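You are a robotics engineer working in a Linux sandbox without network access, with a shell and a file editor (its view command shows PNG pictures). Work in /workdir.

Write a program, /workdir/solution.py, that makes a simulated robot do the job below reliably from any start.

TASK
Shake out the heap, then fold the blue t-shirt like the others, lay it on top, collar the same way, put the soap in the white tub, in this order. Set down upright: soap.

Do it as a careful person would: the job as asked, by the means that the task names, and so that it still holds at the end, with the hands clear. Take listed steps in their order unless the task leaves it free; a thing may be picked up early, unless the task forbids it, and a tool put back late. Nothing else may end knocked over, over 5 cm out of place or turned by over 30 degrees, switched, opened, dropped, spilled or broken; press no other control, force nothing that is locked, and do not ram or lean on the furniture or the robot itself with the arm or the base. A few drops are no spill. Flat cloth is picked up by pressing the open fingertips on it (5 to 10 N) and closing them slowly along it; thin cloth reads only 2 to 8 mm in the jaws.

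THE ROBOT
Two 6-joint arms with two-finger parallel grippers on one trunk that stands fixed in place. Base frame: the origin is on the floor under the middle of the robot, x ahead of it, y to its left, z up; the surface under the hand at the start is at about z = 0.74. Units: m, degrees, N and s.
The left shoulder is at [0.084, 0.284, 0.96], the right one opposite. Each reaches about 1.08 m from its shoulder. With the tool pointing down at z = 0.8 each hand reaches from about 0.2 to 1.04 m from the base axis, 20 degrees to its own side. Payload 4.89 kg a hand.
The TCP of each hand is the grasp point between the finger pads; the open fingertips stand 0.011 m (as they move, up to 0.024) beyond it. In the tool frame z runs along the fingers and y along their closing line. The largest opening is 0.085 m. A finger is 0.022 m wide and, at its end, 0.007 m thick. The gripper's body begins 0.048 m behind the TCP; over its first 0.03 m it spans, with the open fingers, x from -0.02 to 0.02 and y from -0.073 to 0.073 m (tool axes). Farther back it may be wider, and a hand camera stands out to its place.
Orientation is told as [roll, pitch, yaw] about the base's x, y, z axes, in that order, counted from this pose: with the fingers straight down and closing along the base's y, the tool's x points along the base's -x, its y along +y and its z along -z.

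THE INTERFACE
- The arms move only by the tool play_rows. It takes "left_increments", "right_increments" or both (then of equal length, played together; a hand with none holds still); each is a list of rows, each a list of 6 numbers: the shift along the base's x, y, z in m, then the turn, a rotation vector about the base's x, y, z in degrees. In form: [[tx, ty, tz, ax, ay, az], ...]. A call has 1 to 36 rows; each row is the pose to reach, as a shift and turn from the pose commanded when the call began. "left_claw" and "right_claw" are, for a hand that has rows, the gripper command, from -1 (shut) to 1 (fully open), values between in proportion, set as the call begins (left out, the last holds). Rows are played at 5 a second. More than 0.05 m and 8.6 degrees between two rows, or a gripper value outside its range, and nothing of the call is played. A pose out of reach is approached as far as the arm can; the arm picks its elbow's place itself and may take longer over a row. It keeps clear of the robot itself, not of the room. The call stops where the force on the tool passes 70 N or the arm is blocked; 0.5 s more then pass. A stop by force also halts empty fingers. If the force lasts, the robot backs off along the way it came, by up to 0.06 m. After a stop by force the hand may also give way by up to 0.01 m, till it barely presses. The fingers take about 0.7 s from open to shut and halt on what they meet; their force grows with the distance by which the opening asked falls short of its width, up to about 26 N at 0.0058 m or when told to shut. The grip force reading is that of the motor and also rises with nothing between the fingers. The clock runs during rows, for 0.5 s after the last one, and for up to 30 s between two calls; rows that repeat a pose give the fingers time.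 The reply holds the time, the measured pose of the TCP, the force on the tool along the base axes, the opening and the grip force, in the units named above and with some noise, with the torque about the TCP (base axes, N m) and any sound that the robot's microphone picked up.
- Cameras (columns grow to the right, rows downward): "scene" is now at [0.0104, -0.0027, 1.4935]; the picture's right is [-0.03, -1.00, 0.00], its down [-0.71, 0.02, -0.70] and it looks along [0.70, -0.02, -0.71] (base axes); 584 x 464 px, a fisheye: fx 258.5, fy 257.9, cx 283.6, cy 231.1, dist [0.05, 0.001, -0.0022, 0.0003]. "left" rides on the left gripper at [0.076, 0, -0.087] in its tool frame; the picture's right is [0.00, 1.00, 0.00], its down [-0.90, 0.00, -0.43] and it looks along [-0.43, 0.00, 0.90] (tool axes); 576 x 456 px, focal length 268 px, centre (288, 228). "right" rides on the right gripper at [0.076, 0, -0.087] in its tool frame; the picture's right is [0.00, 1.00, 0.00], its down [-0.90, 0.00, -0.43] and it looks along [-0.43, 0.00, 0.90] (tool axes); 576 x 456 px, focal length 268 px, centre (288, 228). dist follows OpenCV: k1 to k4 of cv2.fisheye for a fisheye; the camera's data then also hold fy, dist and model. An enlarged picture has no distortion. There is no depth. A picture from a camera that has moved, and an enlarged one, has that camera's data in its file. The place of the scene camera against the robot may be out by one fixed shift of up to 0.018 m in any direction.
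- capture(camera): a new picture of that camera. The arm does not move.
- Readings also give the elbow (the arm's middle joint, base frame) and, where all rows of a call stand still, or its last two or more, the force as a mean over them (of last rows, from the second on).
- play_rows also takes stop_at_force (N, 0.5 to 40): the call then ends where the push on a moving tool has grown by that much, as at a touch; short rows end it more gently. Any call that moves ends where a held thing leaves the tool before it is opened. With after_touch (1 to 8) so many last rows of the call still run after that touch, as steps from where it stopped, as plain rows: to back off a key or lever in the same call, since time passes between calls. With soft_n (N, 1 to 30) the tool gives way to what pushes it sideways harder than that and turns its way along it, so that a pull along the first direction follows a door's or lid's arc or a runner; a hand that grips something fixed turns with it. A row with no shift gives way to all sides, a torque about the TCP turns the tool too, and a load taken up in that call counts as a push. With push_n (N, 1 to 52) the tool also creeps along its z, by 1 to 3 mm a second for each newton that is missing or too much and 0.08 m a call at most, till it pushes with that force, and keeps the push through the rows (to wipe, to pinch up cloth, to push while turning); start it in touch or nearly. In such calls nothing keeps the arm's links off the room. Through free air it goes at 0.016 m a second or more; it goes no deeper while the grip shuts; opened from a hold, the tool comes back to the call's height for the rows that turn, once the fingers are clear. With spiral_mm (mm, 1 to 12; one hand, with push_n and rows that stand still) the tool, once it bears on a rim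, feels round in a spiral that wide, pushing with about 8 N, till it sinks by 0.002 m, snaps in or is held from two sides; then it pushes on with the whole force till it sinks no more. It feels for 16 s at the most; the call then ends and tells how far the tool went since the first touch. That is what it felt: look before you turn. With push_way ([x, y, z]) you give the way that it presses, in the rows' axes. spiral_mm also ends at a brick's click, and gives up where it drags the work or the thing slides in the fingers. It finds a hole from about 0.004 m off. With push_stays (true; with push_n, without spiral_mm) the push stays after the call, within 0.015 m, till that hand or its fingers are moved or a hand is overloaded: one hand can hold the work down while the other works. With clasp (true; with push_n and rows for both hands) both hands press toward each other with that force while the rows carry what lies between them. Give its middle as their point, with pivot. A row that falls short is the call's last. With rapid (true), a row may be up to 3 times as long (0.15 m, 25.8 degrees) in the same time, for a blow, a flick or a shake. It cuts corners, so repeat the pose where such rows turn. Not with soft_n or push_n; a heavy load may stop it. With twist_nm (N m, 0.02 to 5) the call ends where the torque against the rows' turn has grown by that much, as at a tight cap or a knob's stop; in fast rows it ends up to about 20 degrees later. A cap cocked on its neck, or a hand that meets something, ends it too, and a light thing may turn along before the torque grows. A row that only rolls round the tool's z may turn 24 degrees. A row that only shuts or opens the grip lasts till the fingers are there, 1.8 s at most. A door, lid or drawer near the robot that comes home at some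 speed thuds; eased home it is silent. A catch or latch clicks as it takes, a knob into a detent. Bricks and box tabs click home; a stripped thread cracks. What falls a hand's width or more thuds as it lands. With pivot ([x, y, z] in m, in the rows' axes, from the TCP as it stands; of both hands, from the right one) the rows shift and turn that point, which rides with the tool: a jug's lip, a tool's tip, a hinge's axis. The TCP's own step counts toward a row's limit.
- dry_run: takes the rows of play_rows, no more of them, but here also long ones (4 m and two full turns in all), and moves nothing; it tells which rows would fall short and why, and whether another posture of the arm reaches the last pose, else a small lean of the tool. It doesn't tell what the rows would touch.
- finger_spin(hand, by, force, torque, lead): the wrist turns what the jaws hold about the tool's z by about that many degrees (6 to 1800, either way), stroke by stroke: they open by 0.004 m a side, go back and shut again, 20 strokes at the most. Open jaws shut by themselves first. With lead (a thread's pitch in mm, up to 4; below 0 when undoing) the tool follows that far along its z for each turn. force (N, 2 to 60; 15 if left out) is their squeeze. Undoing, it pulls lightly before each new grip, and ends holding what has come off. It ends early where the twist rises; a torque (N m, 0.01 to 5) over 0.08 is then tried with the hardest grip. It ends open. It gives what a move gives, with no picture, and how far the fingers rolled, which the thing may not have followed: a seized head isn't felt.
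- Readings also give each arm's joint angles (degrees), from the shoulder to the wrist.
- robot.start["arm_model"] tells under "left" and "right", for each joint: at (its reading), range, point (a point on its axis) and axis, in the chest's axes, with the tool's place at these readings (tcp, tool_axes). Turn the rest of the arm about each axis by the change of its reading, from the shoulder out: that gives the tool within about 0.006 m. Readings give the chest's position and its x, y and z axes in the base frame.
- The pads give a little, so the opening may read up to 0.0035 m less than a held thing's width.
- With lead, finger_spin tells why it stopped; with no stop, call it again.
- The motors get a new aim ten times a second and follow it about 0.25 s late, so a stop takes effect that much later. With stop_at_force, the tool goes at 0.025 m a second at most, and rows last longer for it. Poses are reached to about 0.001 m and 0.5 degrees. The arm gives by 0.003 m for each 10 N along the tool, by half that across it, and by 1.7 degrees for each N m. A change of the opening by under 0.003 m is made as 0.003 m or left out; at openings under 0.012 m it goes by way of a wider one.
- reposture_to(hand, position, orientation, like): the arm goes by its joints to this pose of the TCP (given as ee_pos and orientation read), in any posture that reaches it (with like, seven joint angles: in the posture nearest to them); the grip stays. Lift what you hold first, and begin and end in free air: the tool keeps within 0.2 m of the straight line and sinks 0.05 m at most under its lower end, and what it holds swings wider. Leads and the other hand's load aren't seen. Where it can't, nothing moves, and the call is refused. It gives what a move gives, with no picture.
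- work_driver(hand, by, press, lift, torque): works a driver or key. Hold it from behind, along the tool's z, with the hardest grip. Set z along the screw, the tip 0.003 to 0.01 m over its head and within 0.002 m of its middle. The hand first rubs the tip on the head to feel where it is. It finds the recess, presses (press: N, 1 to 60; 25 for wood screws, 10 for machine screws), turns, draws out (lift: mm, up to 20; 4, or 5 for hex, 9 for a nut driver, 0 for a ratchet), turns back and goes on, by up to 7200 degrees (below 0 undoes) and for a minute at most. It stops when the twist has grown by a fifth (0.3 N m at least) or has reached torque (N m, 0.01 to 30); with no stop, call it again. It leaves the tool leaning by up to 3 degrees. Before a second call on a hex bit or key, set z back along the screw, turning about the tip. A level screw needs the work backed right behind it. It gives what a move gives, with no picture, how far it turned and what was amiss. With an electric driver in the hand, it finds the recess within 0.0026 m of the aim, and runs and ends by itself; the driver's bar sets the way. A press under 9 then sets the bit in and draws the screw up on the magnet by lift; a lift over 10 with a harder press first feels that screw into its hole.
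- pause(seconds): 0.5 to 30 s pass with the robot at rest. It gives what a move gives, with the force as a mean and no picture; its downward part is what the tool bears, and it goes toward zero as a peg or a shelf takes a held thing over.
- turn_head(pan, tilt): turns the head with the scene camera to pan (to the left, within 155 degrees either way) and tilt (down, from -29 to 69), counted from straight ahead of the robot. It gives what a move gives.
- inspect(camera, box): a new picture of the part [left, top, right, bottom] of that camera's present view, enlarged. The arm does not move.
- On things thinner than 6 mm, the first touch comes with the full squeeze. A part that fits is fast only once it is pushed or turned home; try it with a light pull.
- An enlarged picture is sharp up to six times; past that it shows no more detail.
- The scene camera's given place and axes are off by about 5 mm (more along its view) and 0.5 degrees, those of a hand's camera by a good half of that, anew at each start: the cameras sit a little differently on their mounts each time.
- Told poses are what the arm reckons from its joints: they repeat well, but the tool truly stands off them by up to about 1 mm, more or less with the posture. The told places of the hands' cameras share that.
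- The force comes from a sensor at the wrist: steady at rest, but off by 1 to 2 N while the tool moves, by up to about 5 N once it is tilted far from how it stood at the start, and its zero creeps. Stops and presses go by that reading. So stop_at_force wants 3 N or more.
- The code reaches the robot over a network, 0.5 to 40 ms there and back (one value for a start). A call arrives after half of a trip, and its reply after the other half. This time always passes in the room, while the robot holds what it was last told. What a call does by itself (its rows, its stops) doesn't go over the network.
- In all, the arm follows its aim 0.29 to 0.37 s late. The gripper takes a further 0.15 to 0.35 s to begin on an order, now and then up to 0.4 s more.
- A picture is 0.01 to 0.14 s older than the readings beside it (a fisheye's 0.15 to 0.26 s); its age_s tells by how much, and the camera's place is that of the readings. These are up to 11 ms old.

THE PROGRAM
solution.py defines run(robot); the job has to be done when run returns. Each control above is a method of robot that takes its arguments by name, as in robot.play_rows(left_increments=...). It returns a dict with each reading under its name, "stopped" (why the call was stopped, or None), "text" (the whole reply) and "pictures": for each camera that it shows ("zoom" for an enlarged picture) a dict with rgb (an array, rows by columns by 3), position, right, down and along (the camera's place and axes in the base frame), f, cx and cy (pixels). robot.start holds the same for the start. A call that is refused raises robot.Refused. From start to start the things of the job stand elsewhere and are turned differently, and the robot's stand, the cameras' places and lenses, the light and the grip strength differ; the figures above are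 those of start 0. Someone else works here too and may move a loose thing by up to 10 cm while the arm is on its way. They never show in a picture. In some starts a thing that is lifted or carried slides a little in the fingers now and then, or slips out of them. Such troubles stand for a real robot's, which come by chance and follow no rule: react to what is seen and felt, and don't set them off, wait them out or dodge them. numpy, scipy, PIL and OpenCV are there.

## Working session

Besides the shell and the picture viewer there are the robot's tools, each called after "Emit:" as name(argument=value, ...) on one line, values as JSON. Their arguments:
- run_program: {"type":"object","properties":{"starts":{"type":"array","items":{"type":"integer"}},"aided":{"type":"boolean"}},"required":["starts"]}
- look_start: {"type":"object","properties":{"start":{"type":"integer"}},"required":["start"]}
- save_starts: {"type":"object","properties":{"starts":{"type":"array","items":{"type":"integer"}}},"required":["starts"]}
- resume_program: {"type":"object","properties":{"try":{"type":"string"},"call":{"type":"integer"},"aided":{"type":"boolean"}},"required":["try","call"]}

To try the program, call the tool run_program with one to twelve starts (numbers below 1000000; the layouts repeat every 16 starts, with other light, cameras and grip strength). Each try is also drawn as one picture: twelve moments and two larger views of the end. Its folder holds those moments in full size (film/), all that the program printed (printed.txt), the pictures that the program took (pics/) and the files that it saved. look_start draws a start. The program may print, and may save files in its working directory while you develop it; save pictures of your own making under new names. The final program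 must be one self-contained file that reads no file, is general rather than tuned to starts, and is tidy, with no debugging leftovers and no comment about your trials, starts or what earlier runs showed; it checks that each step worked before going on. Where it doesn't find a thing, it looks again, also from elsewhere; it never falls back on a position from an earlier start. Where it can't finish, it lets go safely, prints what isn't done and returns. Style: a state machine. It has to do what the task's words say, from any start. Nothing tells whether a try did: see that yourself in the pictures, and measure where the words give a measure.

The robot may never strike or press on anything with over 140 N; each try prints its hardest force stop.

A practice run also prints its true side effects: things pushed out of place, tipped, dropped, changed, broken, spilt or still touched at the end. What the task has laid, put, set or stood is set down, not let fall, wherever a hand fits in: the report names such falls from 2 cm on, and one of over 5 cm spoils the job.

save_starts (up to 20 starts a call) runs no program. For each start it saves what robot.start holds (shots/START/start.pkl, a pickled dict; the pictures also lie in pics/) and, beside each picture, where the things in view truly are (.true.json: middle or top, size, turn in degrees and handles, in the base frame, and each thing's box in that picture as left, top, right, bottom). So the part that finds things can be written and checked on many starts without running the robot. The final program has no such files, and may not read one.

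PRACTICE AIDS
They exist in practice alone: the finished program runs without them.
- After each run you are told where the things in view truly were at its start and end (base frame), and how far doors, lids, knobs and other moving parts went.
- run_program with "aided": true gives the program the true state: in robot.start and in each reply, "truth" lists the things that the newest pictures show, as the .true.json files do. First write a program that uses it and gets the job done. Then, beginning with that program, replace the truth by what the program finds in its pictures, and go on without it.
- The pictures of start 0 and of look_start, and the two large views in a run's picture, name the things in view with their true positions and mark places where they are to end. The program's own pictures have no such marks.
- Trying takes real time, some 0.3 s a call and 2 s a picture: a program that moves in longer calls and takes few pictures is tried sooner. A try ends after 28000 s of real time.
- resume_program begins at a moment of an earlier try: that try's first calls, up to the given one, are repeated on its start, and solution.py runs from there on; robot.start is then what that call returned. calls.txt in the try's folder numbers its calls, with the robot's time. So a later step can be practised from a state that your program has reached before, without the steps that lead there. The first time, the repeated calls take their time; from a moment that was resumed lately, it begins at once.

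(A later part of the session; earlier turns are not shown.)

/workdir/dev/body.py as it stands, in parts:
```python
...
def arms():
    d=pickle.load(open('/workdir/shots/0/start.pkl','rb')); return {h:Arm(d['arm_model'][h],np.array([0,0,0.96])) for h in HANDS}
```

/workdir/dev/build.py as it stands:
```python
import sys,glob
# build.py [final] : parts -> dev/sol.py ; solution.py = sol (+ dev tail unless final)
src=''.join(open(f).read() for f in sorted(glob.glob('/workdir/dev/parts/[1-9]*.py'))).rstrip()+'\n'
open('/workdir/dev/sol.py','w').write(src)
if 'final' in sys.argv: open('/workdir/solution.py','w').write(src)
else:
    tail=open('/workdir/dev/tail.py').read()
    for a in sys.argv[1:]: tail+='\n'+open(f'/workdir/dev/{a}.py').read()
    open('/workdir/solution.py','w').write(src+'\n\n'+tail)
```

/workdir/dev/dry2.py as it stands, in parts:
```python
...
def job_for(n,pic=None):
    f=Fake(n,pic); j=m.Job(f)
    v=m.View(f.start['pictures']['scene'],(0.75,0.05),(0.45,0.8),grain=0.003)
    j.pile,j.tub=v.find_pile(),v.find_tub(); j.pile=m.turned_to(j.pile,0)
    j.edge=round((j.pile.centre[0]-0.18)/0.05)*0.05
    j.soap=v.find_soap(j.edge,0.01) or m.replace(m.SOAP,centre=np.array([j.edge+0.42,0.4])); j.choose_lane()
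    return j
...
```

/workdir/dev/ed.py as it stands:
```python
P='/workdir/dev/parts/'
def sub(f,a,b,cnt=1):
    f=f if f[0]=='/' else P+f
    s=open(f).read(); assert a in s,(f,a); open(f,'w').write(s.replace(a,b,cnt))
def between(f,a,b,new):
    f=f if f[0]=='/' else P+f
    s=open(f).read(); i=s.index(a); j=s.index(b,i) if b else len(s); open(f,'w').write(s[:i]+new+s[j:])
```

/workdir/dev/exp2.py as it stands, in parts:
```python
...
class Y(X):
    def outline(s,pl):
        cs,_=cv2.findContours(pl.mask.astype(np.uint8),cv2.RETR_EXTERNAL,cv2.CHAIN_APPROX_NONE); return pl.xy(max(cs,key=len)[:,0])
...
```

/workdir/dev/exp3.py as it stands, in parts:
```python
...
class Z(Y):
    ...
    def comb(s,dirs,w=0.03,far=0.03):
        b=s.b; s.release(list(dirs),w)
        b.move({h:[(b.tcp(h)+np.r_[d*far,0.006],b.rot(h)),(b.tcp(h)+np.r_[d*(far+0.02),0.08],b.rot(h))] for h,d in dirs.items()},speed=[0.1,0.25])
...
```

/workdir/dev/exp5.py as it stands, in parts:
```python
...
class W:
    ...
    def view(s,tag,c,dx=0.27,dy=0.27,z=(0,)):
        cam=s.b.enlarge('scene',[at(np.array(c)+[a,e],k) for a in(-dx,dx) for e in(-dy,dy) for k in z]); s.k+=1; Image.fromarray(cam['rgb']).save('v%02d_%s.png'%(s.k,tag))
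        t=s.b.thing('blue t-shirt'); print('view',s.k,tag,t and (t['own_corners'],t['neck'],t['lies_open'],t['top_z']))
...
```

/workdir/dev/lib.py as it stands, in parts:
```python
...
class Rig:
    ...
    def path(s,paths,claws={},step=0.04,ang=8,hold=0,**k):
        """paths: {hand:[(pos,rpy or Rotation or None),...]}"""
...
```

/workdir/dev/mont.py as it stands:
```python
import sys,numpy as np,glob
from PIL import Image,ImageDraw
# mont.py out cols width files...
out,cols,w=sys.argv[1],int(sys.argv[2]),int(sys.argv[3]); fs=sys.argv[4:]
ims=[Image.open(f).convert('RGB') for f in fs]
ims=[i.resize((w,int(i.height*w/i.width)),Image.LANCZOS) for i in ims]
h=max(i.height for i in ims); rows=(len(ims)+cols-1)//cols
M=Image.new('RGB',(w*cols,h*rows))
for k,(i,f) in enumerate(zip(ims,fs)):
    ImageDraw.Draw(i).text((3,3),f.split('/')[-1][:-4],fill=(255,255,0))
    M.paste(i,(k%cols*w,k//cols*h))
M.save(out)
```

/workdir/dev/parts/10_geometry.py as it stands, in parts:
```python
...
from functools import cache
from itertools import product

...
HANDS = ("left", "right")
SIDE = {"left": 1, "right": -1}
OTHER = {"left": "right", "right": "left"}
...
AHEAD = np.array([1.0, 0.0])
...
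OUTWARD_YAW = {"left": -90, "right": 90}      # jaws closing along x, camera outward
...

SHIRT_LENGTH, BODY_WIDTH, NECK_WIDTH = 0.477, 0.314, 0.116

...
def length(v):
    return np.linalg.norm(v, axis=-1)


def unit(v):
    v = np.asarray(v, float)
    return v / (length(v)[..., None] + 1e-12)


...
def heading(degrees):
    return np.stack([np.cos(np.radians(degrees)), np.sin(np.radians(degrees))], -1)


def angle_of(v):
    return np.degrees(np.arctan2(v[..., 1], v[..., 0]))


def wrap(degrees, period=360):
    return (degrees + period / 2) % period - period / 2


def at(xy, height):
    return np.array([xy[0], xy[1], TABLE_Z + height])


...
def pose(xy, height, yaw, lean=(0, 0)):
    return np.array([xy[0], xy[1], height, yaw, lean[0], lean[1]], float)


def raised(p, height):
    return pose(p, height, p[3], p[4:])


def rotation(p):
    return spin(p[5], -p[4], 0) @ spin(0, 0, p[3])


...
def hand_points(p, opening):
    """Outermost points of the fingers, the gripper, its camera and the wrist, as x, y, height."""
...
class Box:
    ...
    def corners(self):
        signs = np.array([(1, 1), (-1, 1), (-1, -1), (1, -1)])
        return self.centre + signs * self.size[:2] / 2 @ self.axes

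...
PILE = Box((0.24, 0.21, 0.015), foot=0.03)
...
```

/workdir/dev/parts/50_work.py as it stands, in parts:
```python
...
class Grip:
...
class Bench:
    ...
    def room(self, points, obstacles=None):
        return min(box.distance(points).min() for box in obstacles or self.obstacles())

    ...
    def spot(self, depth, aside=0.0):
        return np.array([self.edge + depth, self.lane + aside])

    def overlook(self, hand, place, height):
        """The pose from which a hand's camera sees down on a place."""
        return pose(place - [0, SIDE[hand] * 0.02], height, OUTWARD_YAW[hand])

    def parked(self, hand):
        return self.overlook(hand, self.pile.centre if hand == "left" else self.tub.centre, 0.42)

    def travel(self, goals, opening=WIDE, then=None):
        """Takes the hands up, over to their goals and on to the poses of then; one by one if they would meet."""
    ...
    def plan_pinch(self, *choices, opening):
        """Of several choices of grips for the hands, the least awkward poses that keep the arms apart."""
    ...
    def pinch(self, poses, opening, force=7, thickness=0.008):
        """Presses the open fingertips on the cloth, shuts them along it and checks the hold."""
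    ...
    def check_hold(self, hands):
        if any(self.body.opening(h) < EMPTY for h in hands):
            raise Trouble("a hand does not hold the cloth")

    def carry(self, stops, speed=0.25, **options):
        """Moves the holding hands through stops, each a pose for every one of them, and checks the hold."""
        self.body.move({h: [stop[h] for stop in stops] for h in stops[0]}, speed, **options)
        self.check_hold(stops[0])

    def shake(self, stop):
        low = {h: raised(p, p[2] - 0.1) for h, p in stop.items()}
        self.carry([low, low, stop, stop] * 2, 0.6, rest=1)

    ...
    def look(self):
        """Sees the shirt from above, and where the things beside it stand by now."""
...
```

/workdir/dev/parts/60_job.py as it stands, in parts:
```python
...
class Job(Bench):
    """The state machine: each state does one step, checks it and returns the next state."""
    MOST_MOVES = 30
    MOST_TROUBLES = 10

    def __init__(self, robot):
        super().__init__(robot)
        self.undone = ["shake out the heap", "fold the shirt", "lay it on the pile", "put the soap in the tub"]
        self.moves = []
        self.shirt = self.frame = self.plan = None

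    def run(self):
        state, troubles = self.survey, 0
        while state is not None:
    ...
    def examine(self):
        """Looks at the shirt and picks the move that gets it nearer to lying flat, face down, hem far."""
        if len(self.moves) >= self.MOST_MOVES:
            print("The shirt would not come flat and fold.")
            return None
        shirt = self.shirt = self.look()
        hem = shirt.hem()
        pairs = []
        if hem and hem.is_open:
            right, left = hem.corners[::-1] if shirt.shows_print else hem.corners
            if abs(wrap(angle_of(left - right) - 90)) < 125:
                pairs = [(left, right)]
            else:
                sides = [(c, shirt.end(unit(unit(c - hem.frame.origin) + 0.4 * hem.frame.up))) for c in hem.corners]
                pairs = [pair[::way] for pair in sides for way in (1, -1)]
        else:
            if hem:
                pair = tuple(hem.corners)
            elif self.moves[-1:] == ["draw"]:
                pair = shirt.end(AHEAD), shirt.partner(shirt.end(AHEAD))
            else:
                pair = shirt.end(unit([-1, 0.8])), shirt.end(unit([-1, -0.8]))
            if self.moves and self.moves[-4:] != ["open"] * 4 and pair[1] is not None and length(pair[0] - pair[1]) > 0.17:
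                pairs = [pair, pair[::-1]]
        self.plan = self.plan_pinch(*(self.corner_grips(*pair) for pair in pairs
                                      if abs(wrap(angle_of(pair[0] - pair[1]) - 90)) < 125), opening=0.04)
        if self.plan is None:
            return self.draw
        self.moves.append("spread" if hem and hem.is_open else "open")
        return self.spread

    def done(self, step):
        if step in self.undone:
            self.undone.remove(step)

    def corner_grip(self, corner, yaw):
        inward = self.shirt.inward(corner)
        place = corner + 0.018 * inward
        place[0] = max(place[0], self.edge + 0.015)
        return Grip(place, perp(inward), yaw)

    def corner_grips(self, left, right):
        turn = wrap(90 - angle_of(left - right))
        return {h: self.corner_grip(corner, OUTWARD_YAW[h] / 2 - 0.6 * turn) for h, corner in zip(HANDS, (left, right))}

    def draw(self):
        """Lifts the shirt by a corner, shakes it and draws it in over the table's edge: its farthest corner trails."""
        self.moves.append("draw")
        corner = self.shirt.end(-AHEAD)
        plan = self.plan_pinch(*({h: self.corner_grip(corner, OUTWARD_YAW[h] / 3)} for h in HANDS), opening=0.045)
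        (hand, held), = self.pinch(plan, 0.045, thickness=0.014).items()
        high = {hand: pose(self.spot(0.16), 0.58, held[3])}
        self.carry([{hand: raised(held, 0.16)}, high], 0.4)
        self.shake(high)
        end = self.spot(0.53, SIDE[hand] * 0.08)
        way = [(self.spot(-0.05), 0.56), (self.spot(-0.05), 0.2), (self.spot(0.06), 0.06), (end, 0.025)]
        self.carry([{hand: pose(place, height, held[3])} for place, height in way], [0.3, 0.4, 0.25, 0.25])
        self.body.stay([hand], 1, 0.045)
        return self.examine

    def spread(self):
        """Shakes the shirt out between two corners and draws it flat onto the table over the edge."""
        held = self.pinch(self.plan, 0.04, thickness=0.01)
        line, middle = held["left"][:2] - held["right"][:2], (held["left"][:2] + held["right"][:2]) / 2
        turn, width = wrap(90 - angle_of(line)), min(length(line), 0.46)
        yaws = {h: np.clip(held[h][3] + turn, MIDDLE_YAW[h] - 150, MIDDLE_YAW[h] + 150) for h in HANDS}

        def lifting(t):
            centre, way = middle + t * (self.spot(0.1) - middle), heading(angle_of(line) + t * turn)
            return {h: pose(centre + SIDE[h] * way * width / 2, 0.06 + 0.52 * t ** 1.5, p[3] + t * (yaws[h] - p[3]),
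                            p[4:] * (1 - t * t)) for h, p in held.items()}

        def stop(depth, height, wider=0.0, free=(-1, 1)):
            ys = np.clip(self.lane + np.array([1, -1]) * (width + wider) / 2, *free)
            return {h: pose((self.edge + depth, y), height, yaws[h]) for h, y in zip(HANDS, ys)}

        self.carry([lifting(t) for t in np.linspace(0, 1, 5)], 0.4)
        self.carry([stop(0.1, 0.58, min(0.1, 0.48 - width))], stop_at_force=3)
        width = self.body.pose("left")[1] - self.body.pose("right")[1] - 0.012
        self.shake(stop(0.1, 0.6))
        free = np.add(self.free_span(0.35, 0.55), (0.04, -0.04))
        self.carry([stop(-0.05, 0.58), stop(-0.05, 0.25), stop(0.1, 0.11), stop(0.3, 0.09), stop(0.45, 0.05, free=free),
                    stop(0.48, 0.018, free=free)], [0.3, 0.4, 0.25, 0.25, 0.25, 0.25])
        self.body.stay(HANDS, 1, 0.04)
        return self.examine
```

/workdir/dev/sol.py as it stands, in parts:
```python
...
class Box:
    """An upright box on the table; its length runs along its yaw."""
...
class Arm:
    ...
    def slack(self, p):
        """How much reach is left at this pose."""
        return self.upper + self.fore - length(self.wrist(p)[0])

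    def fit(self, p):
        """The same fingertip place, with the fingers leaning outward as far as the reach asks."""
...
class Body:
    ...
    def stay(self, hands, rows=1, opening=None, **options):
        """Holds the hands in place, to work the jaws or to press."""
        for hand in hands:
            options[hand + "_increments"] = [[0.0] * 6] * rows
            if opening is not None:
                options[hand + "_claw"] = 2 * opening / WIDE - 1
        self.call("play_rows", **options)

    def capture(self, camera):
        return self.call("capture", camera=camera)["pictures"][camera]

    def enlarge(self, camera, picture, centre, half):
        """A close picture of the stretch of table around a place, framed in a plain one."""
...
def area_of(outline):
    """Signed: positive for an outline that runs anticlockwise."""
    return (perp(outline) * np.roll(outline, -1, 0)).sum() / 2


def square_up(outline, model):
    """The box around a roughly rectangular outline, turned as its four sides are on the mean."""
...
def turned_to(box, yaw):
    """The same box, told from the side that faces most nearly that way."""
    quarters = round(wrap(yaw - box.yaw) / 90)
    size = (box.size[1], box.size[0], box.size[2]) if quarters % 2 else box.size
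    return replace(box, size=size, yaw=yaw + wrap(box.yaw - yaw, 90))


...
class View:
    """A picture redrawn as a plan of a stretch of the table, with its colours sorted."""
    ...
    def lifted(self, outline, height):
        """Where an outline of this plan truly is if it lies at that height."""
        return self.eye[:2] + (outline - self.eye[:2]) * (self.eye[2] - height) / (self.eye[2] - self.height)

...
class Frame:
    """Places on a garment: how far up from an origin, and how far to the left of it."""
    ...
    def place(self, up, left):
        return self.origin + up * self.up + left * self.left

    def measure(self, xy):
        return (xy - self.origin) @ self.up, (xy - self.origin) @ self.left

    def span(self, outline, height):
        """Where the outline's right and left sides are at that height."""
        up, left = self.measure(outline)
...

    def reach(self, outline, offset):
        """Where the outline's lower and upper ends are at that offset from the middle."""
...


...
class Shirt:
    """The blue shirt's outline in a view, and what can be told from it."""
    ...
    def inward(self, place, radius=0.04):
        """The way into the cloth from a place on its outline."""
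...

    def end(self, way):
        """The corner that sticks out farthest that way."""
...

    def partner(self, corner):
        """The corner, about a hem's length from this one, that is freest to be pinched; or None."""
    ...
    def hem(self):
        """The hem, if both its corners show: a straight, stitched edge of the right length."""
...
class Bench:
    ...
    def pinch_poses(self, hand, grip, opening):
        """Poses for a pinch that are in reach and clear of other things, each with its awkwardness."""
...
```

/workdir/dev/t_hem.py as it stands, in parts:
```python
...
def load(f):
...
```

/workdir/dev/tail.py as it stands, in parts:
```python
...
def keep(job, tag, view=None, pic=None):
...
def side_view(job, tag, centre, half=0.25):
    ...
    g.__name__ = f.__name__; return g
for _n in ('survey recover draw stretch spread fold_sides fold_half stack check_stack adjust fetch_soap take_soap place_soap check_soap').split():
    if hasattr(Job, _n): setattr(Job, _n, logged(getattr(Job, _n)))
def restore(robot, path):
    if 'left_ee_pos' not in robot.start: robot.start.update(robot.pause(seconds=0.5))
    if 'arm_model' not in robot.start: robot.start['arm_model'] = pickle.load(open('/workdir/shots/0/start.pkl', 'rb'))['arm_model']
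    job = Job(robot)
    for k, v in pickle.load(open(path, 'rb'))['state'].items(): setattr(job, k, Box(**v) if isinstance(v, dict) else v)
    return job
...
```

View /workdir/dev/v/m.png

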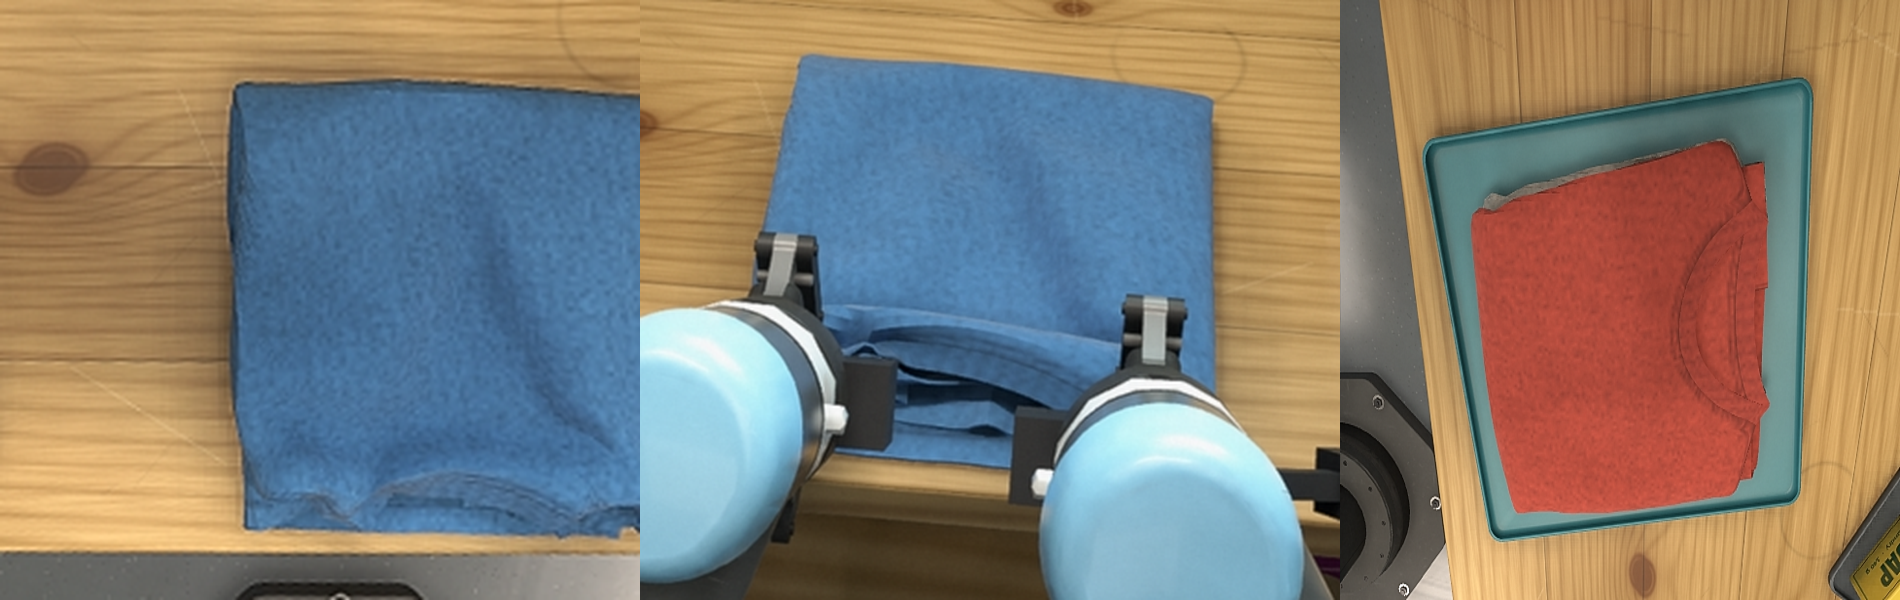

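```bash
cd /workdir && python3 - <<'EOF'
import sys; sys.path.insert(0,'dev')
from ed import *
sub('10_geometry.py','''def rotation(p):''','''def shifted(p, by, rise=0.0):
    return pose(p[:2] + by, p[2] + rise, p[3], p[4:])


def arc(start, goal, height, end, lean):
    """Poses that turn pinched cloth over onto the goal; the fingers end pointing back at the crease."""
    step = goal - start[:2]
    return [pose(start[:2] + step * (t + np.sin(np.pi * t / 2) ** 2) / 2, height * np.sin(np.pi * t) + end * t,
                 start[3], (1 - t) * start[4:] - t * lean * unit(step)) for t in np.linspace(0, 1, 7)[1:]]


def rotation(p):''')
sub('10_geometry.py','SHIRT_LENGTH, BODY_WIDTH, NECK_WIDTH = 0.477, 0.314, 0.116','SHIRT_LENGTH, NECK_WIDTH, SHIRT_AREA = 0.477, 0.116, 0.181')
sub('50_work.py','''    def shake(self''','''    def comb(self, ways, opening=0.025, far=0.03):
        """Lets go and strokes on, so that the cloth that stood between the fingers lies down."""
        self.body.stay(ways, 1, opening)
        poses = {h: self.body.pose(h) for h in ways}
        self.body.move({h: [shifted(p, far * ways[h], 0.004), shifted(p, (far + 0.02) * ways[h], 0.06)]
                        for h, p in poses.items()}, [0.1, 0.25])

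    def shake(self''')
between('60_job.py','''        hem = shirt.hem()
        pairs = []''','''    def done(self''','''        hem = shirt.hem()
        choices = []
        if hem and hem.is_open:
            neck = shirt.neck(hem.frame)
            if neck is not None and not shirt.shows_print and abs(angle_of(hem.frame.origin - neck)) < 15 \\
                    and length(hem.frame.origin - neck) > SHIRT_LENGTH - self.SHORT:
                self.frame = Frame(neck, unit(hem.frame.origin - neck))
                return self.smooth
            right, left = hem.corners[::-1] if shirt.shows_print else hem.corners
            if abs(turn_to_level(left, right)) < 125 and self.moves[-1:] != ["hem"]:
                move, choices = "hem", [self.hem_grips(left, right, hem.frame.up)]
            else:
                sides = [(c, shirt.end(unit(unit(c - hem.frame.origin) + 0.4 * hem.frame.up))) for c in hem.corners]
                move, choices = "side", [grips for pair in sides for grips in self.corner_grips(*pair)]
        else:
            if hem:
                pair = tuple(hem.corners)
            elif self.moves[-1:] == ["draw"]:
                pair = shirt.end(AHEAD), shirt.partner(shirt.end(AHEAD))
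            else:
                pair = shirt.end(unit([-1, 0.8])), shirt.end(unit([-1, -0.8]))
            if self.moves and self.moves[-4:] != ["open"] * 4 and pair[1] is not None and length(pair[0] - pair[1]) > 0.17:
                move, choices = "open", self.corner_grips(*pair)
        self.plan = self.plan_pinch(*choices, opening=0.04)
        if self.plan is None:
            return self.draw
        self.moves.append(move)
        return self.spread

''')
between('60_job.py','''    def corner_grips(''','''    def draw(''','''    def corner_grips(self, *corners):
        """The ways in which the two hands can take two corners without crossing."""
        return [{h: self.corner_grip(corner, OUTWARD_YAW[h] / 2 - 0.6 * turn_to_level(*pair)) for h, corner in zip(HANDS, pair)}
                for pair in (corners, corners[::-1]) if abs(turn_to_level(*pair)) < 125]

    def hem_grips(self, left, right, up):
        return {h: Grip(corner + 0.014 * up + 0.016 * SIDE[h] * unit(right - left), up, OUTWARD_YAW[h] - turn_to_level(left, right))
                for h, corner in zip(HANDS, (left, right))}

''')
sub('60_job.py','''    MOST_TROUBLES = 10
''','''    MOST_TROUBLES = 10
    SHORT = 0.025
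''')
sub('60_job.py','''turn, width = wrap(90 - angle_of(line)), min''','''turn, width = turn_to_level(held["left"][:2], held["right"][:2]), min''')
sub('10_geometry.py','''def at(xy''','''def turn_to_level(left, right):
    """The turn that brings two places level with each other, the first on the left."""
    return wrap(90 - angle_of(left - right))


def at(xy''')
between('60_job.py','''        self.carry([stop(-0.05, 0.58)''',None,'''        front = max(-0.09, 0.28 - self.edge)
        self.carry([stop(front, 0.58), stop(front, 0.25), stop(0.1, 0.11), stop(0.3, 0.09), stop(0.43, 0.05, free=free),
                    stop(0.46, 0.018, free=free)], [0.3, 0.4, 0.25, 0.25, 0.25, 0.25])
        self.comb({h: AHEAD for h in HANDS}, 0.02, 0.04)
        return self.examine

''')
open(P+'70_fold.py','w').write('''    # ------------------------------------------------------------ folding

    def smooth(self):
        """Strokes the sleeves out, if they have fallen in."""
        if area_of(self.shirt.outline) > 0.92 * SHIRT_AREA or self.moves[-1] == "smooth":
            self.done("shake out the heap")
            return self.fold_sides
        self.moves.append("smooth")
        starts, ends = {}, {}
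        for h in HANDS:
            line = [pose(self.frame.place(0.145, SIDE[h] * out), 0.008, OUTWARD_YAW[h]) for out in np.arange(0.1, 0.26, 0.005)]
            free = list(takewhile(lambda p: self.room(hand_points(p, 0.02)) > 0.012, line)) or line[:1]
            starts[h], ends[h] = line[0], free[-1]
        self.travel({h: raised(p, 0.06) for h, p in starts.items()}, 0.02, then=starts)
        self.body.move({h: [p, raised(p, 0.06)] for h, p in ends.items()}, [0.1, 0.25])
        return self.examine

    def fold_sides(self):
        """Folds each side in over the back, by its hem corner and its sleeve together."""
        for hand in HANDS:
            shirt, frame, side, other = self.shirt, self.frame, SIDE[hand], OTHER[hand]
            up, left = frame.measure(shirt.outline)
            corner = shirt.outline[(up + side * left).argmax()]
            sleeve = shirt.outline[np.where(np.abs(up - 0.14) < 0.06, side * left, -1).argmax()]
            places = {hand: corner - 0.02 * frame.up - 0.012 * side * frame.left, other: sleeve + 0.02 * shirt.inward(sleeve)}
            grips = {hand: Grip(places[hand], frame.left, 0, slew=45), other: Grip(places[other], frame.up, OUTWARD_YAW[other], slew=45)}
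            held = self.pinch(self.plan_pinch(grips, opening=0.036), 0.036)
            crease = self.pile.size[1] / 2
            (hem_up, hem_out), (sleeve_up, sleeve_out) = (frame.measure(places[h]) for h in (hand, other))
            self.body.move({hand: arc(held[hand], frame.place(hem_up, side * (2 * crease + 0.024) - hem_out), 0.028, 0.012, 25),
                            other: arc(held[other], frame.place(sleeve_up, side * 2 * crease - sleeve_out), 0.06, 0.014, 35)}, 0.15)
            self.check_hold(HANDS)
            self.comb({h: -side * frame.left for h in HANDS})
            self.shirt = self.look()
        return self.fold_half

    def fold_half(self):
        """Draws the strip nearer by its shoulders and lays them over onto the hem."""
        shirt, frame = self.shirt, self.frame
        ends = {h: frame.reach(shirt.outline, SIDE[h] * 0.078) for h in HANDS}
        places = {h: frame.place(ends[h][0] + 0.02, SIDE[h] * 0.078) for h in HANDS}
        held = self.pinch(self.plan_pinch({h: Grip(places[h], frame.up, OUTWARD_YAW[h], slew=15) for h in HANDS}, opening=0.044),
                          0.044, thickness=0.016)
        drawn = -frame.up * min(0.18, frame.origin[0] - 0.27)
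        self.carry([{h: shifted(p, 0.02 * drawn, 0.015) for h, p in held.items()},
                    {h: shifted(p, drawn, 0.02) for h, p in held.items()}], 0.15)
        goals = {h: frame.place(ends[h][1] - ends[h][0] - 0.026, SIDE[h] * 0.078) + drawn for h in HANDS}
        self.body.move({h: arc(self.body.pose(h), goals[h], 0.16, 0.022, 40) for h in HANDS}, 0.2)
        self.check_hold(HANDS)
        self.comb({h: frame.up for h in HANDS})
        return self.check_packet

    def check_packet(self):
        self.shirt = self.look()
        self.packet = turned_to(square_up(self.shirt.view.lifted(self.shirt.outline, 0.012), PILE), angle_of(self.frame.up))
        self.done("fold the shirt")
        return self.stack

    # ------------------------------------------------------------ stacking

    def stack(self):
        """Lifts the folded shirt by its two sides, near the collar, and draws it onto the pile."""
        packet, pile, right_arm = self.packet, self.pile, self.body.arms["right"]
        frame, ahead = Frame(packet.centre, packet.axes[0]), packet.size[0] / 2 - 0.04
        sides = dict(zip(HANDS, frame.span(self.shirt.view.lifted(self.shirt.outline, 0.012), ahead)[::-1]))
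        grips = {h: Grip(frame.place(ahead, sides[h] - SIDE[h] * 0.017), -SIDE[h] * frame.left, 90 - 90 * SIDE[h], scoop=10, slew=0)
                 for h in HANDS}
        held = self.pinch(self.plan_pinch(grips, opening=0.055), 0.055, force=9, thickness=0.022)
        hang = packet.size[0] - 0.04

        def stop(centre, yaw, back, height):
            """The hands as they hold the shirt lying at that place, drawn back and raised."""
            axes = Frame(centre, heading(yaw))
            return {h: pose(axes.place(ahead - back, sides[h] - SIDE[h] * 0.014), height, p[3] + yaw - packet.yaw,
                            -SIDE[h] * 25 * axes.left) for h, p in held.items()}

        goal, nearer = pile.centre, 0.005 * unit(right_arm.base[:2] - pile.centre)
        while right_arm.slack(right_arm.fit(stop(goal, pile.yaw, 0, pile.top + 0.015)["right"])) < 0.004:
            goal = goal + nearer
        lift = [(0.02, 0.06), (0.09, hang - 0.04), (0.14, hang + 0.08)]
        lay = [(hang + 0.03, hang + 0.035), (hang + 0.02, hang - 0.02), (0.09, 0.09), (0.03, 0.035), (0.0, 0.015)]
        self.carry([stop(packet.centre, packet.yaw, *step) for step in lift], 0.15)
        self.carry([stop(goal, pile.yaw, back, pile.top + height) for back, height in lay], [0.2] + [0.15] * 4)
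        if length(goal - pile.centre) > 0.008:
            self.comb({"right": -pile.axes[1]}, 0.035)
            self.carry([{"left": stop(pile.centre, pile.yaw, 0, pile.top + 0.015)["left"]}], 0.08)
            self.comb({"left": pile.axes[1]}, 0.035)
        else:
            self.comb({h: SIDE[h] * pile.axes[1] for h in HANDS}, 0.035)
        return self.check_stack

    def check_stack(self):
        self.travel({"left": self.overlook("left", self.pile.centre + [0.03, 0.0], 0.46), "right": self.parked("right")})
        close = self.body.enlarge("left", self.body.capture("left"), self.pile.centre, (0.19, 0.19))
        self.shirt = Shirt(View(close, self.pile.centre, (0.22, 0.22), self.pile.top + 0.01, 0.001))
        return None
''')
sub('10_geometry.py','from itertools import product','from itertools import product, takewhile')
sub('60_job.py','self.shirt = self.frame = self.plan = None','self.shirt = self.frame = self.plan = self.packet = None')
sub('/workdir/dev/tail.py',"survey recover draw stretch spread fold_sides fold_half stack","survey recover draw spread smooth fold_sides fold_half check_packet stack")
sub('/workdir/dev/tail.py',"def restore(","""_cs = Job.check_stack
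def check_stack(s):
    r = _cs(s); keep(s, 'stack', s.shirt.view); side_view(s, 'end', s.pile.centre, 0.17); return r
Job.check_stack = check_stack
def restore(""")
EOF
cat > dev/x2.py <<'EOF'
def main(robot):
    s = restore(robot, '/workdir/runs/020_start7/v06_spread.pkl'); s.moves = ['side']
    s.examine()()
    side_view(s, 'x', s.spot(0.3), 0.3)
    sh = s.look(); hem = sh.hem(); print('length', length(hem.frame.origin - sh.neck(hem.frame)))
EOF
python3 dev/build.py x2; python3 dev/dry2.py 020_start7/v06_spread.pkl 020_start4/v0[2-8]*.pkl 2>&1 | cut -c1-150 | head -30
```

```text
===== 020_start7/v06_spread.pkl 0.35000000000000003 0.3499523725265261
  #1 t2 l(0.550 0.240 0.460|-90 -0 -0) F0,0,0 o85.0 r(0.585 -0.211 0.420|90 -0 -0) F0,0,0 o85.0 
PIC v01_open call 4 None
  lane 0.168 hem ([[0.91, 0.3], [0.58, 0.36]], True) print True tub [ 0.571 -0.236] soap [0.812 0.434]
STATE spread t2 real 1 call 4
  #5 t5 l(0.889 0.293 0.008|-174 -0 -0) F0,0,0 o40.0 r(0.592 0.339 0.011|-9 1 7) F0,0,0 o40.0 
  #6 t6 l(0.889 0.293 0.008|-174 -0 -0) F0,0,0 o40.0 r(0.592 0.339 0.011|-9 1 7) F0,0,0 o40.0 
  #7 t6 l(0.889 0.293 0.008|-174 -0 -0) F0,0,0 o3.0 r(0.592 0.339 0.011|-9 1 7) F0,0,0 o3.0 
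  #8 t9 l(0.450 0.318 0.580|-75 -0 -0) F0,0,0 o3.0 r(0.450 0.018 0.580|90 -0 -0) F0,0,0 o3.0 
  #9 t10 l(0.450 0.367 0.580|-75 -0 -0) F0,0,0 o3.0 r(0.450 -0.033 0.580|90 -0 -0) F0,0,0 o3.0 
  #10 t12 l(0.450 0.361 0.600|-75 -0 -0) F0,0,0 o3.0 r(0.450 -0.026 0.600|90 -0 -0) F0,0,0 o3.0 
  #11 t17 l(0.810 0.315 0.018|-75 -0 -0) F0,0,0 o3.0 r(0.810 -0.026 0.018|90 -0 -0) F0,0,0 o3.0 
  #12 t18 l(0.810 0.315 0.018|-75 -0 -0) F0,0,0 o20.0 r(0.810 -0.026 0.018|90 -0 -0) F0,0,0 o20.0 
  #13 t19 l(0.870 0.315 0.078|-75 -0 -0) F0,0,0 o20.0 r(0.870 -0.026 0.078|90 -0 -0) F0,0,0 o20.0 
cpu 0.6292037963867188
Traceback (most recent call last):
  File "/workdir/dev/dry2.py", line 23, in <module>
    d=pickle.load(open('/workdir/runs/'+f,'rb')); n=int(f.split('start')[1].split('/')[0])
                  ~~~~^^^^^^^^^^^^^^^^^^^^^^^^^
FileNotFoundError: [Errno 2] No such file or directory: '/workdir/runs/020_start4/v0[2-8]*.pkl'
```

```bash
cd /workdir && cat > dev/t_plan.py <<'EOF'
from dry2 import *
for f in sys.argv[1:]:
    d=pickle.load(open(f,'rb')); n=int(f.split('start')[1].split('/')[0]); j=job_for(n,d['cam'])
    for k,v in d['state'].items(): setattr(j,k,m.Box(**v) if isinstance(v,dict) else v)
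    s=j.shirt=m.Shirt(m.View(d['cam'],(d['E']+0.28,d['yc']),(0.34,0.33)))
    a=s.end(m.AHEAD); b=s.partner(a); print(f[-22:],a.round(2),b is not None and b.round(2))
    if b is None: continue
    for g in j.corner_grips(a,b):
        print('   ',{h:(x.place.round(2).tolist(),len(j.pinch_poses(h,x,0.04))) for h,x in g.items()}, j.plan_pinch(g,opening=0.04) is not None)
EOF
cd dev; python3 t_plan.py /workdir/runs/020_start4/v0[2-8]*.pkl /workdir/runs/020_start1/v06*.pkl /workdir/runs/020_start11/v05*.pkl; grep -A12 "v05_spread" ../runs/020_start1/log.txt | head -5 | cut -c1-200
```

```text
20_start4/v02_draw.pkl [1.09 0.09] [0.74 0.17]
    {'left': ([1.07, 0.08], 1), 'right': ([0.74, 0.15], 80)} False
    {'left': ([0.74, 0.15], 80), 'right': ([1.07, 0.08], 0)} False
20_start4/v03_draw.pkl [1.07 0.1 ] False
20_start4/v04_draw.pkl [1.08 0.1 ] [ 0.77 -0.03]
    {'left': ([1.07, 0.1], 0), 'right': ([0.77, -0.01], 80)} False
    {'left': ([0.77, -0.01], 80), 'right': ([1.07, 0.1], 0)} False
20_start4/v05_draw.pkl [1.09 0.1 ] [0.71 0.16]
    {'left': ([1.07, 0.1], 2), 'right': ([0.72, 0.15], 80)} False
    {'left': ([0.72, 0.15], 80), 'right': ([1.07, 0.1], 0)} False
20_start4/v06_draw.pkl [1.1  0.15] [ 0.72 -0.05]
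    {'left': ([1.08, 0.14], 0), 'right': ([0.73, -0.04], 80)} False
    {'left': ([0.73, -0.04], 80), 'right': ([1.08, 0.14], 0)} False
20_start4/v07_draw.pkl [1.09 0.12] [0.81 0.19]
    {'left': ([1.08, 0.1], 0), 'right': ([0.82, 0.17], 80)} False
    {'left': ([0.82, 0.17], 80), 'right': ([1.08, 0.1], 0)} False
20_start4/v08_draw.pkl [1.08 0.08] [ 0.68 -0.02]
    {'left': ([1.07, 0.09], 1), 'right': ([0.69, -0.01], 80)} True
    {'left': ([0.69, -0.01], 80), 'right': ([1.07, 0.09], 0)} False
20_start1/v06_draw.pkl [0.93 0.18] [0.55 0.23]
    {'left': ([0.92, 0.18], 80), 'right': ([0.55, 0.21], 80)} True
    {'left': ([0.55, 0.21], 80), 'right': ([0.92, 0.18], 5)} True
0_start11/v05_draw.pkl [0.92 0.28] False
PIC v05_spread call 57 ([[0.888, 0.259, 0.749], [0.579, 0.323, 0.753], [0.395, -0.001, 0.746], [0.914, -0.1, 0.743]], [0.64, -0.149, 0.742], 0.92, 0.769)
  lane 0.078 hem ([[0.91, 0.26], [0.58, 0.33]], True) print True tub [ 0.53 -0.33] soap [0.774 0.435]
STATE draw t117 real 1016 call 57
  #58 t122 l(0.415 0.010 0.012|-2 -0 -0) F-0,1,0 o45.2 r(0.529 -0.310 0.420|90 -0 -0) F0,-1,1 o45.2
  #59 t123 l(0.415 0.010 0.004|-2 0 -0) F0,-0,0 o45.2
```

Emit:
resume_program(try="020_start7", call=69, aided=true)

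```text
start 7: the program ran to its end; ended at 165 s after 19 calls; force stops 0; side effects: none; picture: runs/022_start7/film.png
truly, at the start (base frame, m): blue t-shirt middle [0.615, 0.18, 0.775], its own corners (two of the hem, then the upper outer ends) [[0.534, 0.185, 0.742], [0.61, 0.203, 0.741], [0.632, 0.082, 0.741], [0.554, 0.253, 0.743]], the middle of its top edge [0.706, 0.127, 0.741], 17% lying open; soap middle [0.783, 0.413, 0.772], turned 127.0 degrees; wash tub top [0.576, -0.235, 0.744], turned -109.0 degrees; white tub middle [0.576, -0.235, 0.777], turned -109.0 degrees; folded red t-shirt middle [0.523, 0.544, 0.775], turned -87.0 degrees; folded white t-shirt middle [0.532, 0.549, 0.754], turned -88.0 degrees; t-shirt tray middle [0.527, 0.545, 0.746], turned -88.0 degrees; green shorts middle [0.527, 1.017, 0.777], its own corners (two of the hem, then the upper outer ends) [[0.475, 1.026, 0.745], [0.48, 0.909, 0.745], [0.588, 0.894, 0.747], [0.615, 1.044, 0.747]], the middle of its top edge [0.543, 0.939, 0.745], 18% lying open; red tub middle [0.526, 1.008, 0.777], turned -90.0 degrees
truly, at the end (base frame, m): blue t-shirt middle [0.622, 0.134, 0.744], its own corners (two of the hem, then the upper outer ends) [[0.881, 0.29, 0.758], [0.814, -0.016, 0.757], [0.461, -0.048, 0.755], [0.514, 0.289, 0.754]], the middle of its top edge [0.405, 0.149, 0.742], 87% lying open; soap middle [0.783, 0.413, 0.772], turned 127.0 degrees; wash tub top [0.576, -0.235, 0.744], turned -109.0 degrees; white tub middle [0.576, -0.235, 0.777], turned -109.0 degrees
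```

```bash
cd /workdir && cut -c1-170 runs/022_start7/log.txt | tail -18; python3 dev/mont.py dev/v/m.png 3 560 runs/022_start7/v0*.png
```

```text
PIC v01_side call 4 ([[0.902, 0.304, 0.752], [0.572, 0.338, 0.741], [0.414, 0.002, 0.744], [0.877, -0.026, 0.75]], [0.681, -0.102, 0.745], 0.84, 0.779)
  lane 0.143 hem ([[0.91, 0.3], [0.58, 0.35]], True) print True tub [ 0.572 -0.237] soap [0.784 0.417]
STATE spread t137 real 645 call 4
  #5 t140 l(0.887 0.293 0.007|-174 0 0) F0,0,0 o39.9 r(0.592 0.338 0.011|-9 1 7) F0,0,0 o40.3
  #6 t142 l(0.887 0.293 -0.001|-174 0 0) F-0,-0,1 o39.9 r(0.593 0.340 0.004|-9 1 7) F-1,-0,3 o40.3
  #7 t144 l(0.887 0.294 0.001|-174 0 0) F-1,0,8 o3.0 r(0.593 0.340 0.004|-9 1 7) F-0,1,7 o3.4
  #8 t148 l(0.451 0.290 0.577|-75 0 0) F-0,0,-0 o3.0 r(0.451 -0.006 0.575|90 0 -0) F-0,1,-0 o3.0
  #9 t149 l(0.450 0.308 0.578|-75 0 0) F0,-2,-0 o3.0 r(0.450 -0.023 0.578|90 0 -0) F-0,2,-1 o3.0 stopped in row 2 (right hand): the force on the tool changed by as much a
  #10 t153 l(0.449 0.302 0.600|-75 0 0) F0,-1,-1 o3.0 r(0.449 -0.018 0.599|90 0 -0) F-0,1,0 o3.0
  #11 t158 l(0.809 0.295 0.019|-75 -0 -0) F-1,-1,0 o3.0 r(0.809 -0.017 0.019|90 -0 -0) F-0,0,-0 o3.0
  #12 t159 l(0.811 0.295 0.018|-75 -0 -0) F0,0,-0 o20.5 r(0.809 -0.017 0.019|90 -0 -0) F0,-0,0 o20.5
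  #13 t162 l(0.869 0.295 0.078|-75 -0 -0) F0,0,0 o20.5 r(0.869 -0.017 0.079|90 -0 -0) F-0,1,0 o20.5
PIC v02_x call 15 ([[0.881, 0.29, 0.758], [0.814, -0.016, 0.757], [0.461, -0.048, 0.755], [0.514, 0.289, 0.754]], [0.405, 0.149, 0.742], 0.87, 0.772)
  #16 t165 l(0.550 0.213 0.460|-90 -0 0) F0,0,0 o85.1 r(0.572 -0.216 0.420|90 0 0) F-0,1,-0 o84.7
PIC v03_hem call 19 ([[0.881, 0.29, 0.758], [0.814, -0.016, 0.757], [0.461, -0.048, 0.755], [0.514, 0.289, 0.754]], [0.405, 0.149, 0.742], 0.87, 0.772)
  lane 0.143 hem ([[0.84, -0.03], [0.89, 0.29]], False) print False tub [ 0.572 -0.236] soap [0.784 0.417]
length 0.47495202925894214
END real 794
```

View /workdir/dev/v/m.png

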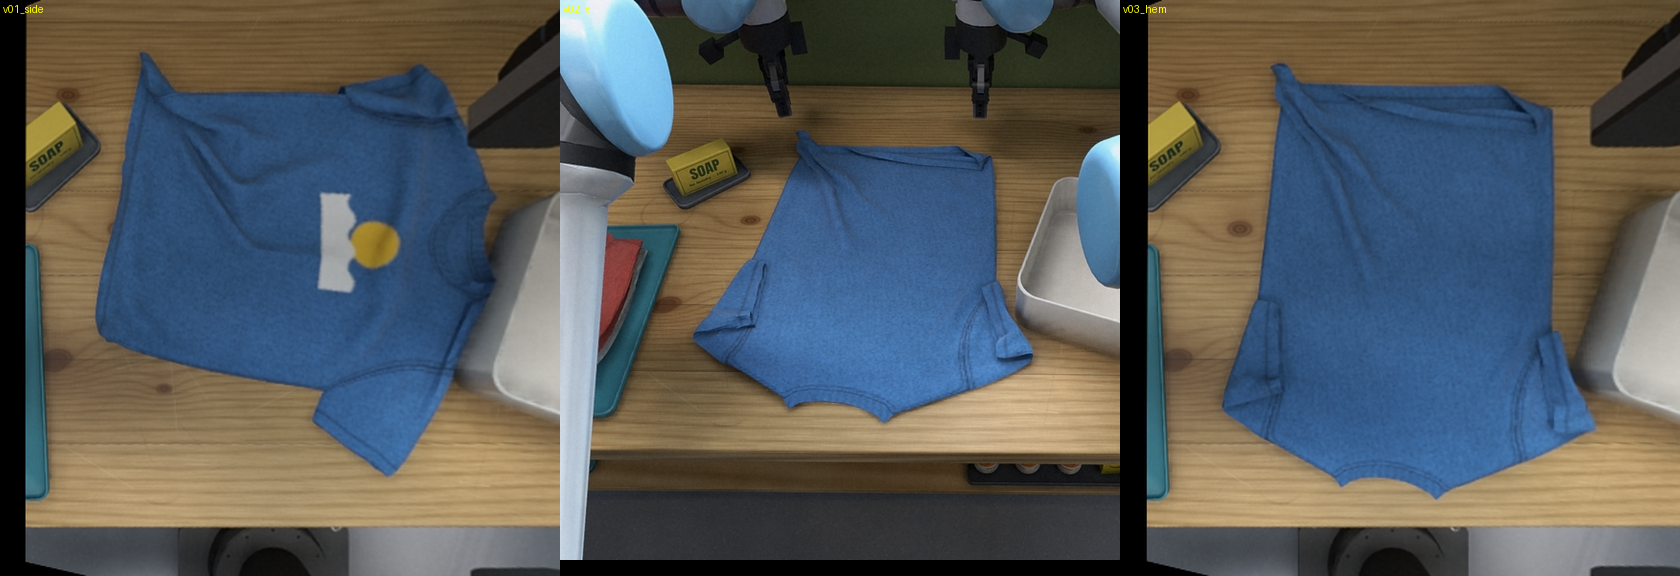

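```bash
cd /workdir && python3 - <<'EOF'
import sys; sys.path.insert(0,'dev')
from ed import *
between('60_job.py','''    def hem_grips(''','''    def draw(''','''    def hem_grips(self, left, right, up):
        along = unit(right - left)
        return {h: Grip(corner + 0.003 * up + 0.01 * SIDE[h] * along, along, -turn_to_level(left, right))
                for h, corner in zip(HANDS, (left, right))}

''')
sub('60_job.py','''                    stop(0.46, 0.018, free=free)], [0.3, 0.4, 0.25, 0.25, 0.25, 0.25])
        self.comb({h: AHEAD for h in HANDS}, 0.02, 0.04)
''','''                    stop(0.48, 0.014, free=free)], [0.3, 0.4, 0.25, 0.25, 0.25, 0.25])
        self.comb({h: unit([1, SIDE[h]]) for h in HANDS}, 0.03, 0.02)
''')
sub('60_job.py','self.plan_pinch(*choices, opening=0.04)','self.plan_pinch(*choices, opening=0.034)')
sub('60_job.py','self.pinch(self.plan, 0.04, thickness=0.01)','self.pinch(self.plan, 0.034, thickness=0.01)')
EOF
python3 dev/build.py x2; python3 dev/dry2.py 020_start7/v06_spread.pkl 2>&1 | cut -c1-150 | head -30
```

```text
===== 020_start7/v06_spread.pkl 0.35000000000000003 0.3499523725265261
  #1 t2 l(0.550 0.240 0.460|-90 -0 -0) F0,0,0 o85.0 r(0.585 -0.211 0.420|90 -0 -0) F0,0,0 o85.0 
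PIC v01_open call 4 None
  lane 0.168 hem ([[0.91, 0.3], [0.58, 0.36]], True) print True tub [ 0.571 -0.236] soap [0.812 0.434]
STATE spread t2 real 1 call 4
  #5 t5 l(0.896 0.303 0.008|-99 -0 -0) F0,0,0 o34.0 r(0.588 0.351 0.012|-99 3 18) F0,0,0 o34.0 
  #6 t6 l(0.896 0.303 0.008|-99 -0 -0) F0,0,0 o34.0 r(0.588 0.351 0.012|-99 3 18) F0,0,0 o34.0 
  #7 t7 l(0.896 0.303 0.008|-99 -0 -0) F0,0,0 o3.0 r(0.588 0.351 0.012|-99 3 18) F0,0,0 o3.0 
  #8 t10 l(0.450 0.324 0.580|0 -0 -0) F0,0,0 o3.0 r(0.450 0.011 0.580|0 -0 -0) F0,0,0 o3.0 
  #9 t11 l(0.450 0.374 0.580|0 -0 -0) F0,0,0 o3.0 r(0.450 -0.039 0.580|0 -0 -0) F0,0,0 o3.0 
  #10 t13 l(0.450 0.368 0.600|0 -0 -0) F0,0,0 o3.0 r(0.450 -0.033 0.600|0 -0 -0) F0,0,0 o3.0 
  #11 t18 l(0.830 0.315 0.014|0 -0 -0) F0,0,0 o3.0 r(0.830 -0.033 0.014|0 -0 -0) F0,0,0 o3.0 
  #12 t19 l(0.830 0.315 0.014|0 -0 -0) F0,0,0 o30.0 r(0.830 -0.033 0.014|0 -0 -0) F0,0,0 o30.0 
  #13 t20 l(0.858 0.343 0.074|0 -0 -0) F0,0,0 o30.0 r(0.858 -0.061 0.074|0 -0 -0) F0,0,0 o30.0 
cpu 0.6340446472167969
```

Emit:
resume_program(try="020_start7", call=69, aided=true)

```text
start 7: the program ran to its end; ended at 163 s after 19 calls; force stops 0; side effects: none; picture: runs/023_start7/film.png
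truly, at the start (base frame, m): blue t-shirt middle [0.615, 0.18, 0.775], its own corners (two of the hem, then the upper outer ends) [[0.534, 0.185, 0.742], [0.61, 0.203, 0.741], [0.632, 0.082, 0.741], [0.554, 0.253, 0.743]], the middle of its top edge [0.706, 0.127, 0.741], 17% lying open; soap middle [0.783, 0.413, 0.772], turned 127.0 degrees; wash tub top [0.576, -0.235, 0.744], turned -109.0 degrees; white tub middle [0.576, -0.235, 0.777], turned -109.0 degrees; folded red t-shirt middle [0.523, 0.544, 0.775], turned -87.0 degrees; folded white t-shirt middle [0.532, 0.549, 0.754], turned -88.0 degrees; t-shirt tray middle [0.527, 0.545, 0.746], turned -88.0 degrees; green shorts middle [0.527, 1.017, 0.777], its own corners (two of the hem, then the upper outer ends) [[0.475, 1.026, 0.745], [0.48, 0.909, 0.745], [0.588, 0.894, 0.747], [0.615, 1.044, 0.747]], the middle of its top edge [0.543, 0.939, 0.745], 18% lying open; red tub middle [0.526, 1.008, 0.777], turned -90.0 degrees
truly, at the end (base frame, m): blue t-shirt middle [0.631, 0.139, 0.745], its own corners (two of the hem, then the upper outer ends) [[0.845, 0.307, 0.766], [0.83, -0.011, 0.748], [0.475, -0.029, 0.753], [0.528, 0.31, 0.756]], the middle of its top edge [0.416, 0.145, 0.742], 82% lying open; soap middle [0.783, 0.413, 0.772], turned 127.0 degrees; wash tub top [0.576, -0.235, 0.744], turned -109.0 degrees; white tub middle [0.576, -0.235, 0.777], turned -109.0 degrees
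```

```bash
cd /workdir && cut -c1-170 runs/023_start7/log.txt | tail -18; python3 dev/mont.py dev/v/m.png 2 500 runs/023_start7/v0[23]*.png
```

```text
PIC v01_side call 4 ([[0.902, 0.304, 0.752], [0.572, 0.338, 0.741], [0.414, 0.002, 0.744], [0.877, -0.026, 0.75]], [0.681, -0.102, 0.745], 0.84, 0.779)
  lane 0.143 hem ([[0.91, 0.3], [0.58, 0.35]], True) print True tub [ 0.572 -0.237] soap [0.784 0.417]
STATE spread t137 real 3 call 4
  #5 t141 l(0.896 0.303 0.008|-99 0 -0) F0,0,1 o33.8 r(0.588 0.351 0.013|-99 3 18) F-0,-0,0 o34.6
  #6 t142 l(0.896 0.304 0.003|-99 0 -0) F0,0,5 o33.8 r(0.588 0.352 0.005|-99 3 18) F-1,0,0 o34.6
  #7 t145 l(0.896 0.303 0.004|-99 -0 -0) F-1,0,6 o2.7 r(0.591 0.354 0.005|-99 3 18) F3,-2,7 o2.3
  #8 t148 l(0.450 0.297 0.576|1 -0 -0) F0,-1,-0 o2.7 r(0.448 -0.012 0.574|1 0 -0) F0,1,-1 o2.3
  #9 t150 l(0.450 0.307 0.577|1 -0 -0) F-0,-3,-0 o2.7 r(0.449 -0.023 0.577|0 0 -0) F0,3,-1 o2.3 stopped in row 1 (left hand): the force on the tool changed by as much as 
  #10 t152 l(0.450 0.302 0.600|0 -0 0) F-0,-2,-1 o2.7 r(0.450 -0.016 0.600|1 0 -0) F0,2,-1 o2.3
  #11 t158 l(0.830 0.295 0.014|1 -0 0) F-1,-1,1 o2.7 r(0.829 -0.017 0.014|0 -0 0) F-1,1,0 o2.3
  #12 t159 l(0.830 0.295 0.014|1 0 0) F-0,0,1 o29.6 r(0.830 -0.017 0.014|1 -0 0) F-0,-0,0 o30.4
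  #13 t161 l(0.858 0.323 0.074|0 -0 0) F0,-0,-0 o29.6 r(0.857 -0.045 0.074|1 -0 0) F-0,1,-0 o30.4
PIC v02_x call 15 ([[0.845, 0.307, 0.766], [0.83, -0.011, 0.748], [0.475, -0.029, 0.753], [0.528, 0.31, 0.756]], [0.416, 0.145, 0.742], 0.82, 0.767)
  #16 t163 l(0.550 0.213 0.460|-90 -0 -0) F-0,0,0 o84.7 r(0.572 -0.217 0.420|90 -0 -0) F0,0,0 o85.1
PIC v03_hem call 19 ([[0.845, 0.307, 0.766], [0.83, -0.011, 0.748], [0.475, -0.029, 0.753], [0.528, 0.31, 0.756]], [0.416, 0.145, 0.742], 0.82, 0.767)
  lane 0.143 hem ([[0.86, -0.02], [0.85, 0.31]], True) print False tub [ 0.572 -0.237] soap [0.784 0.417]
length 0.4518646952112443
END real 109
```

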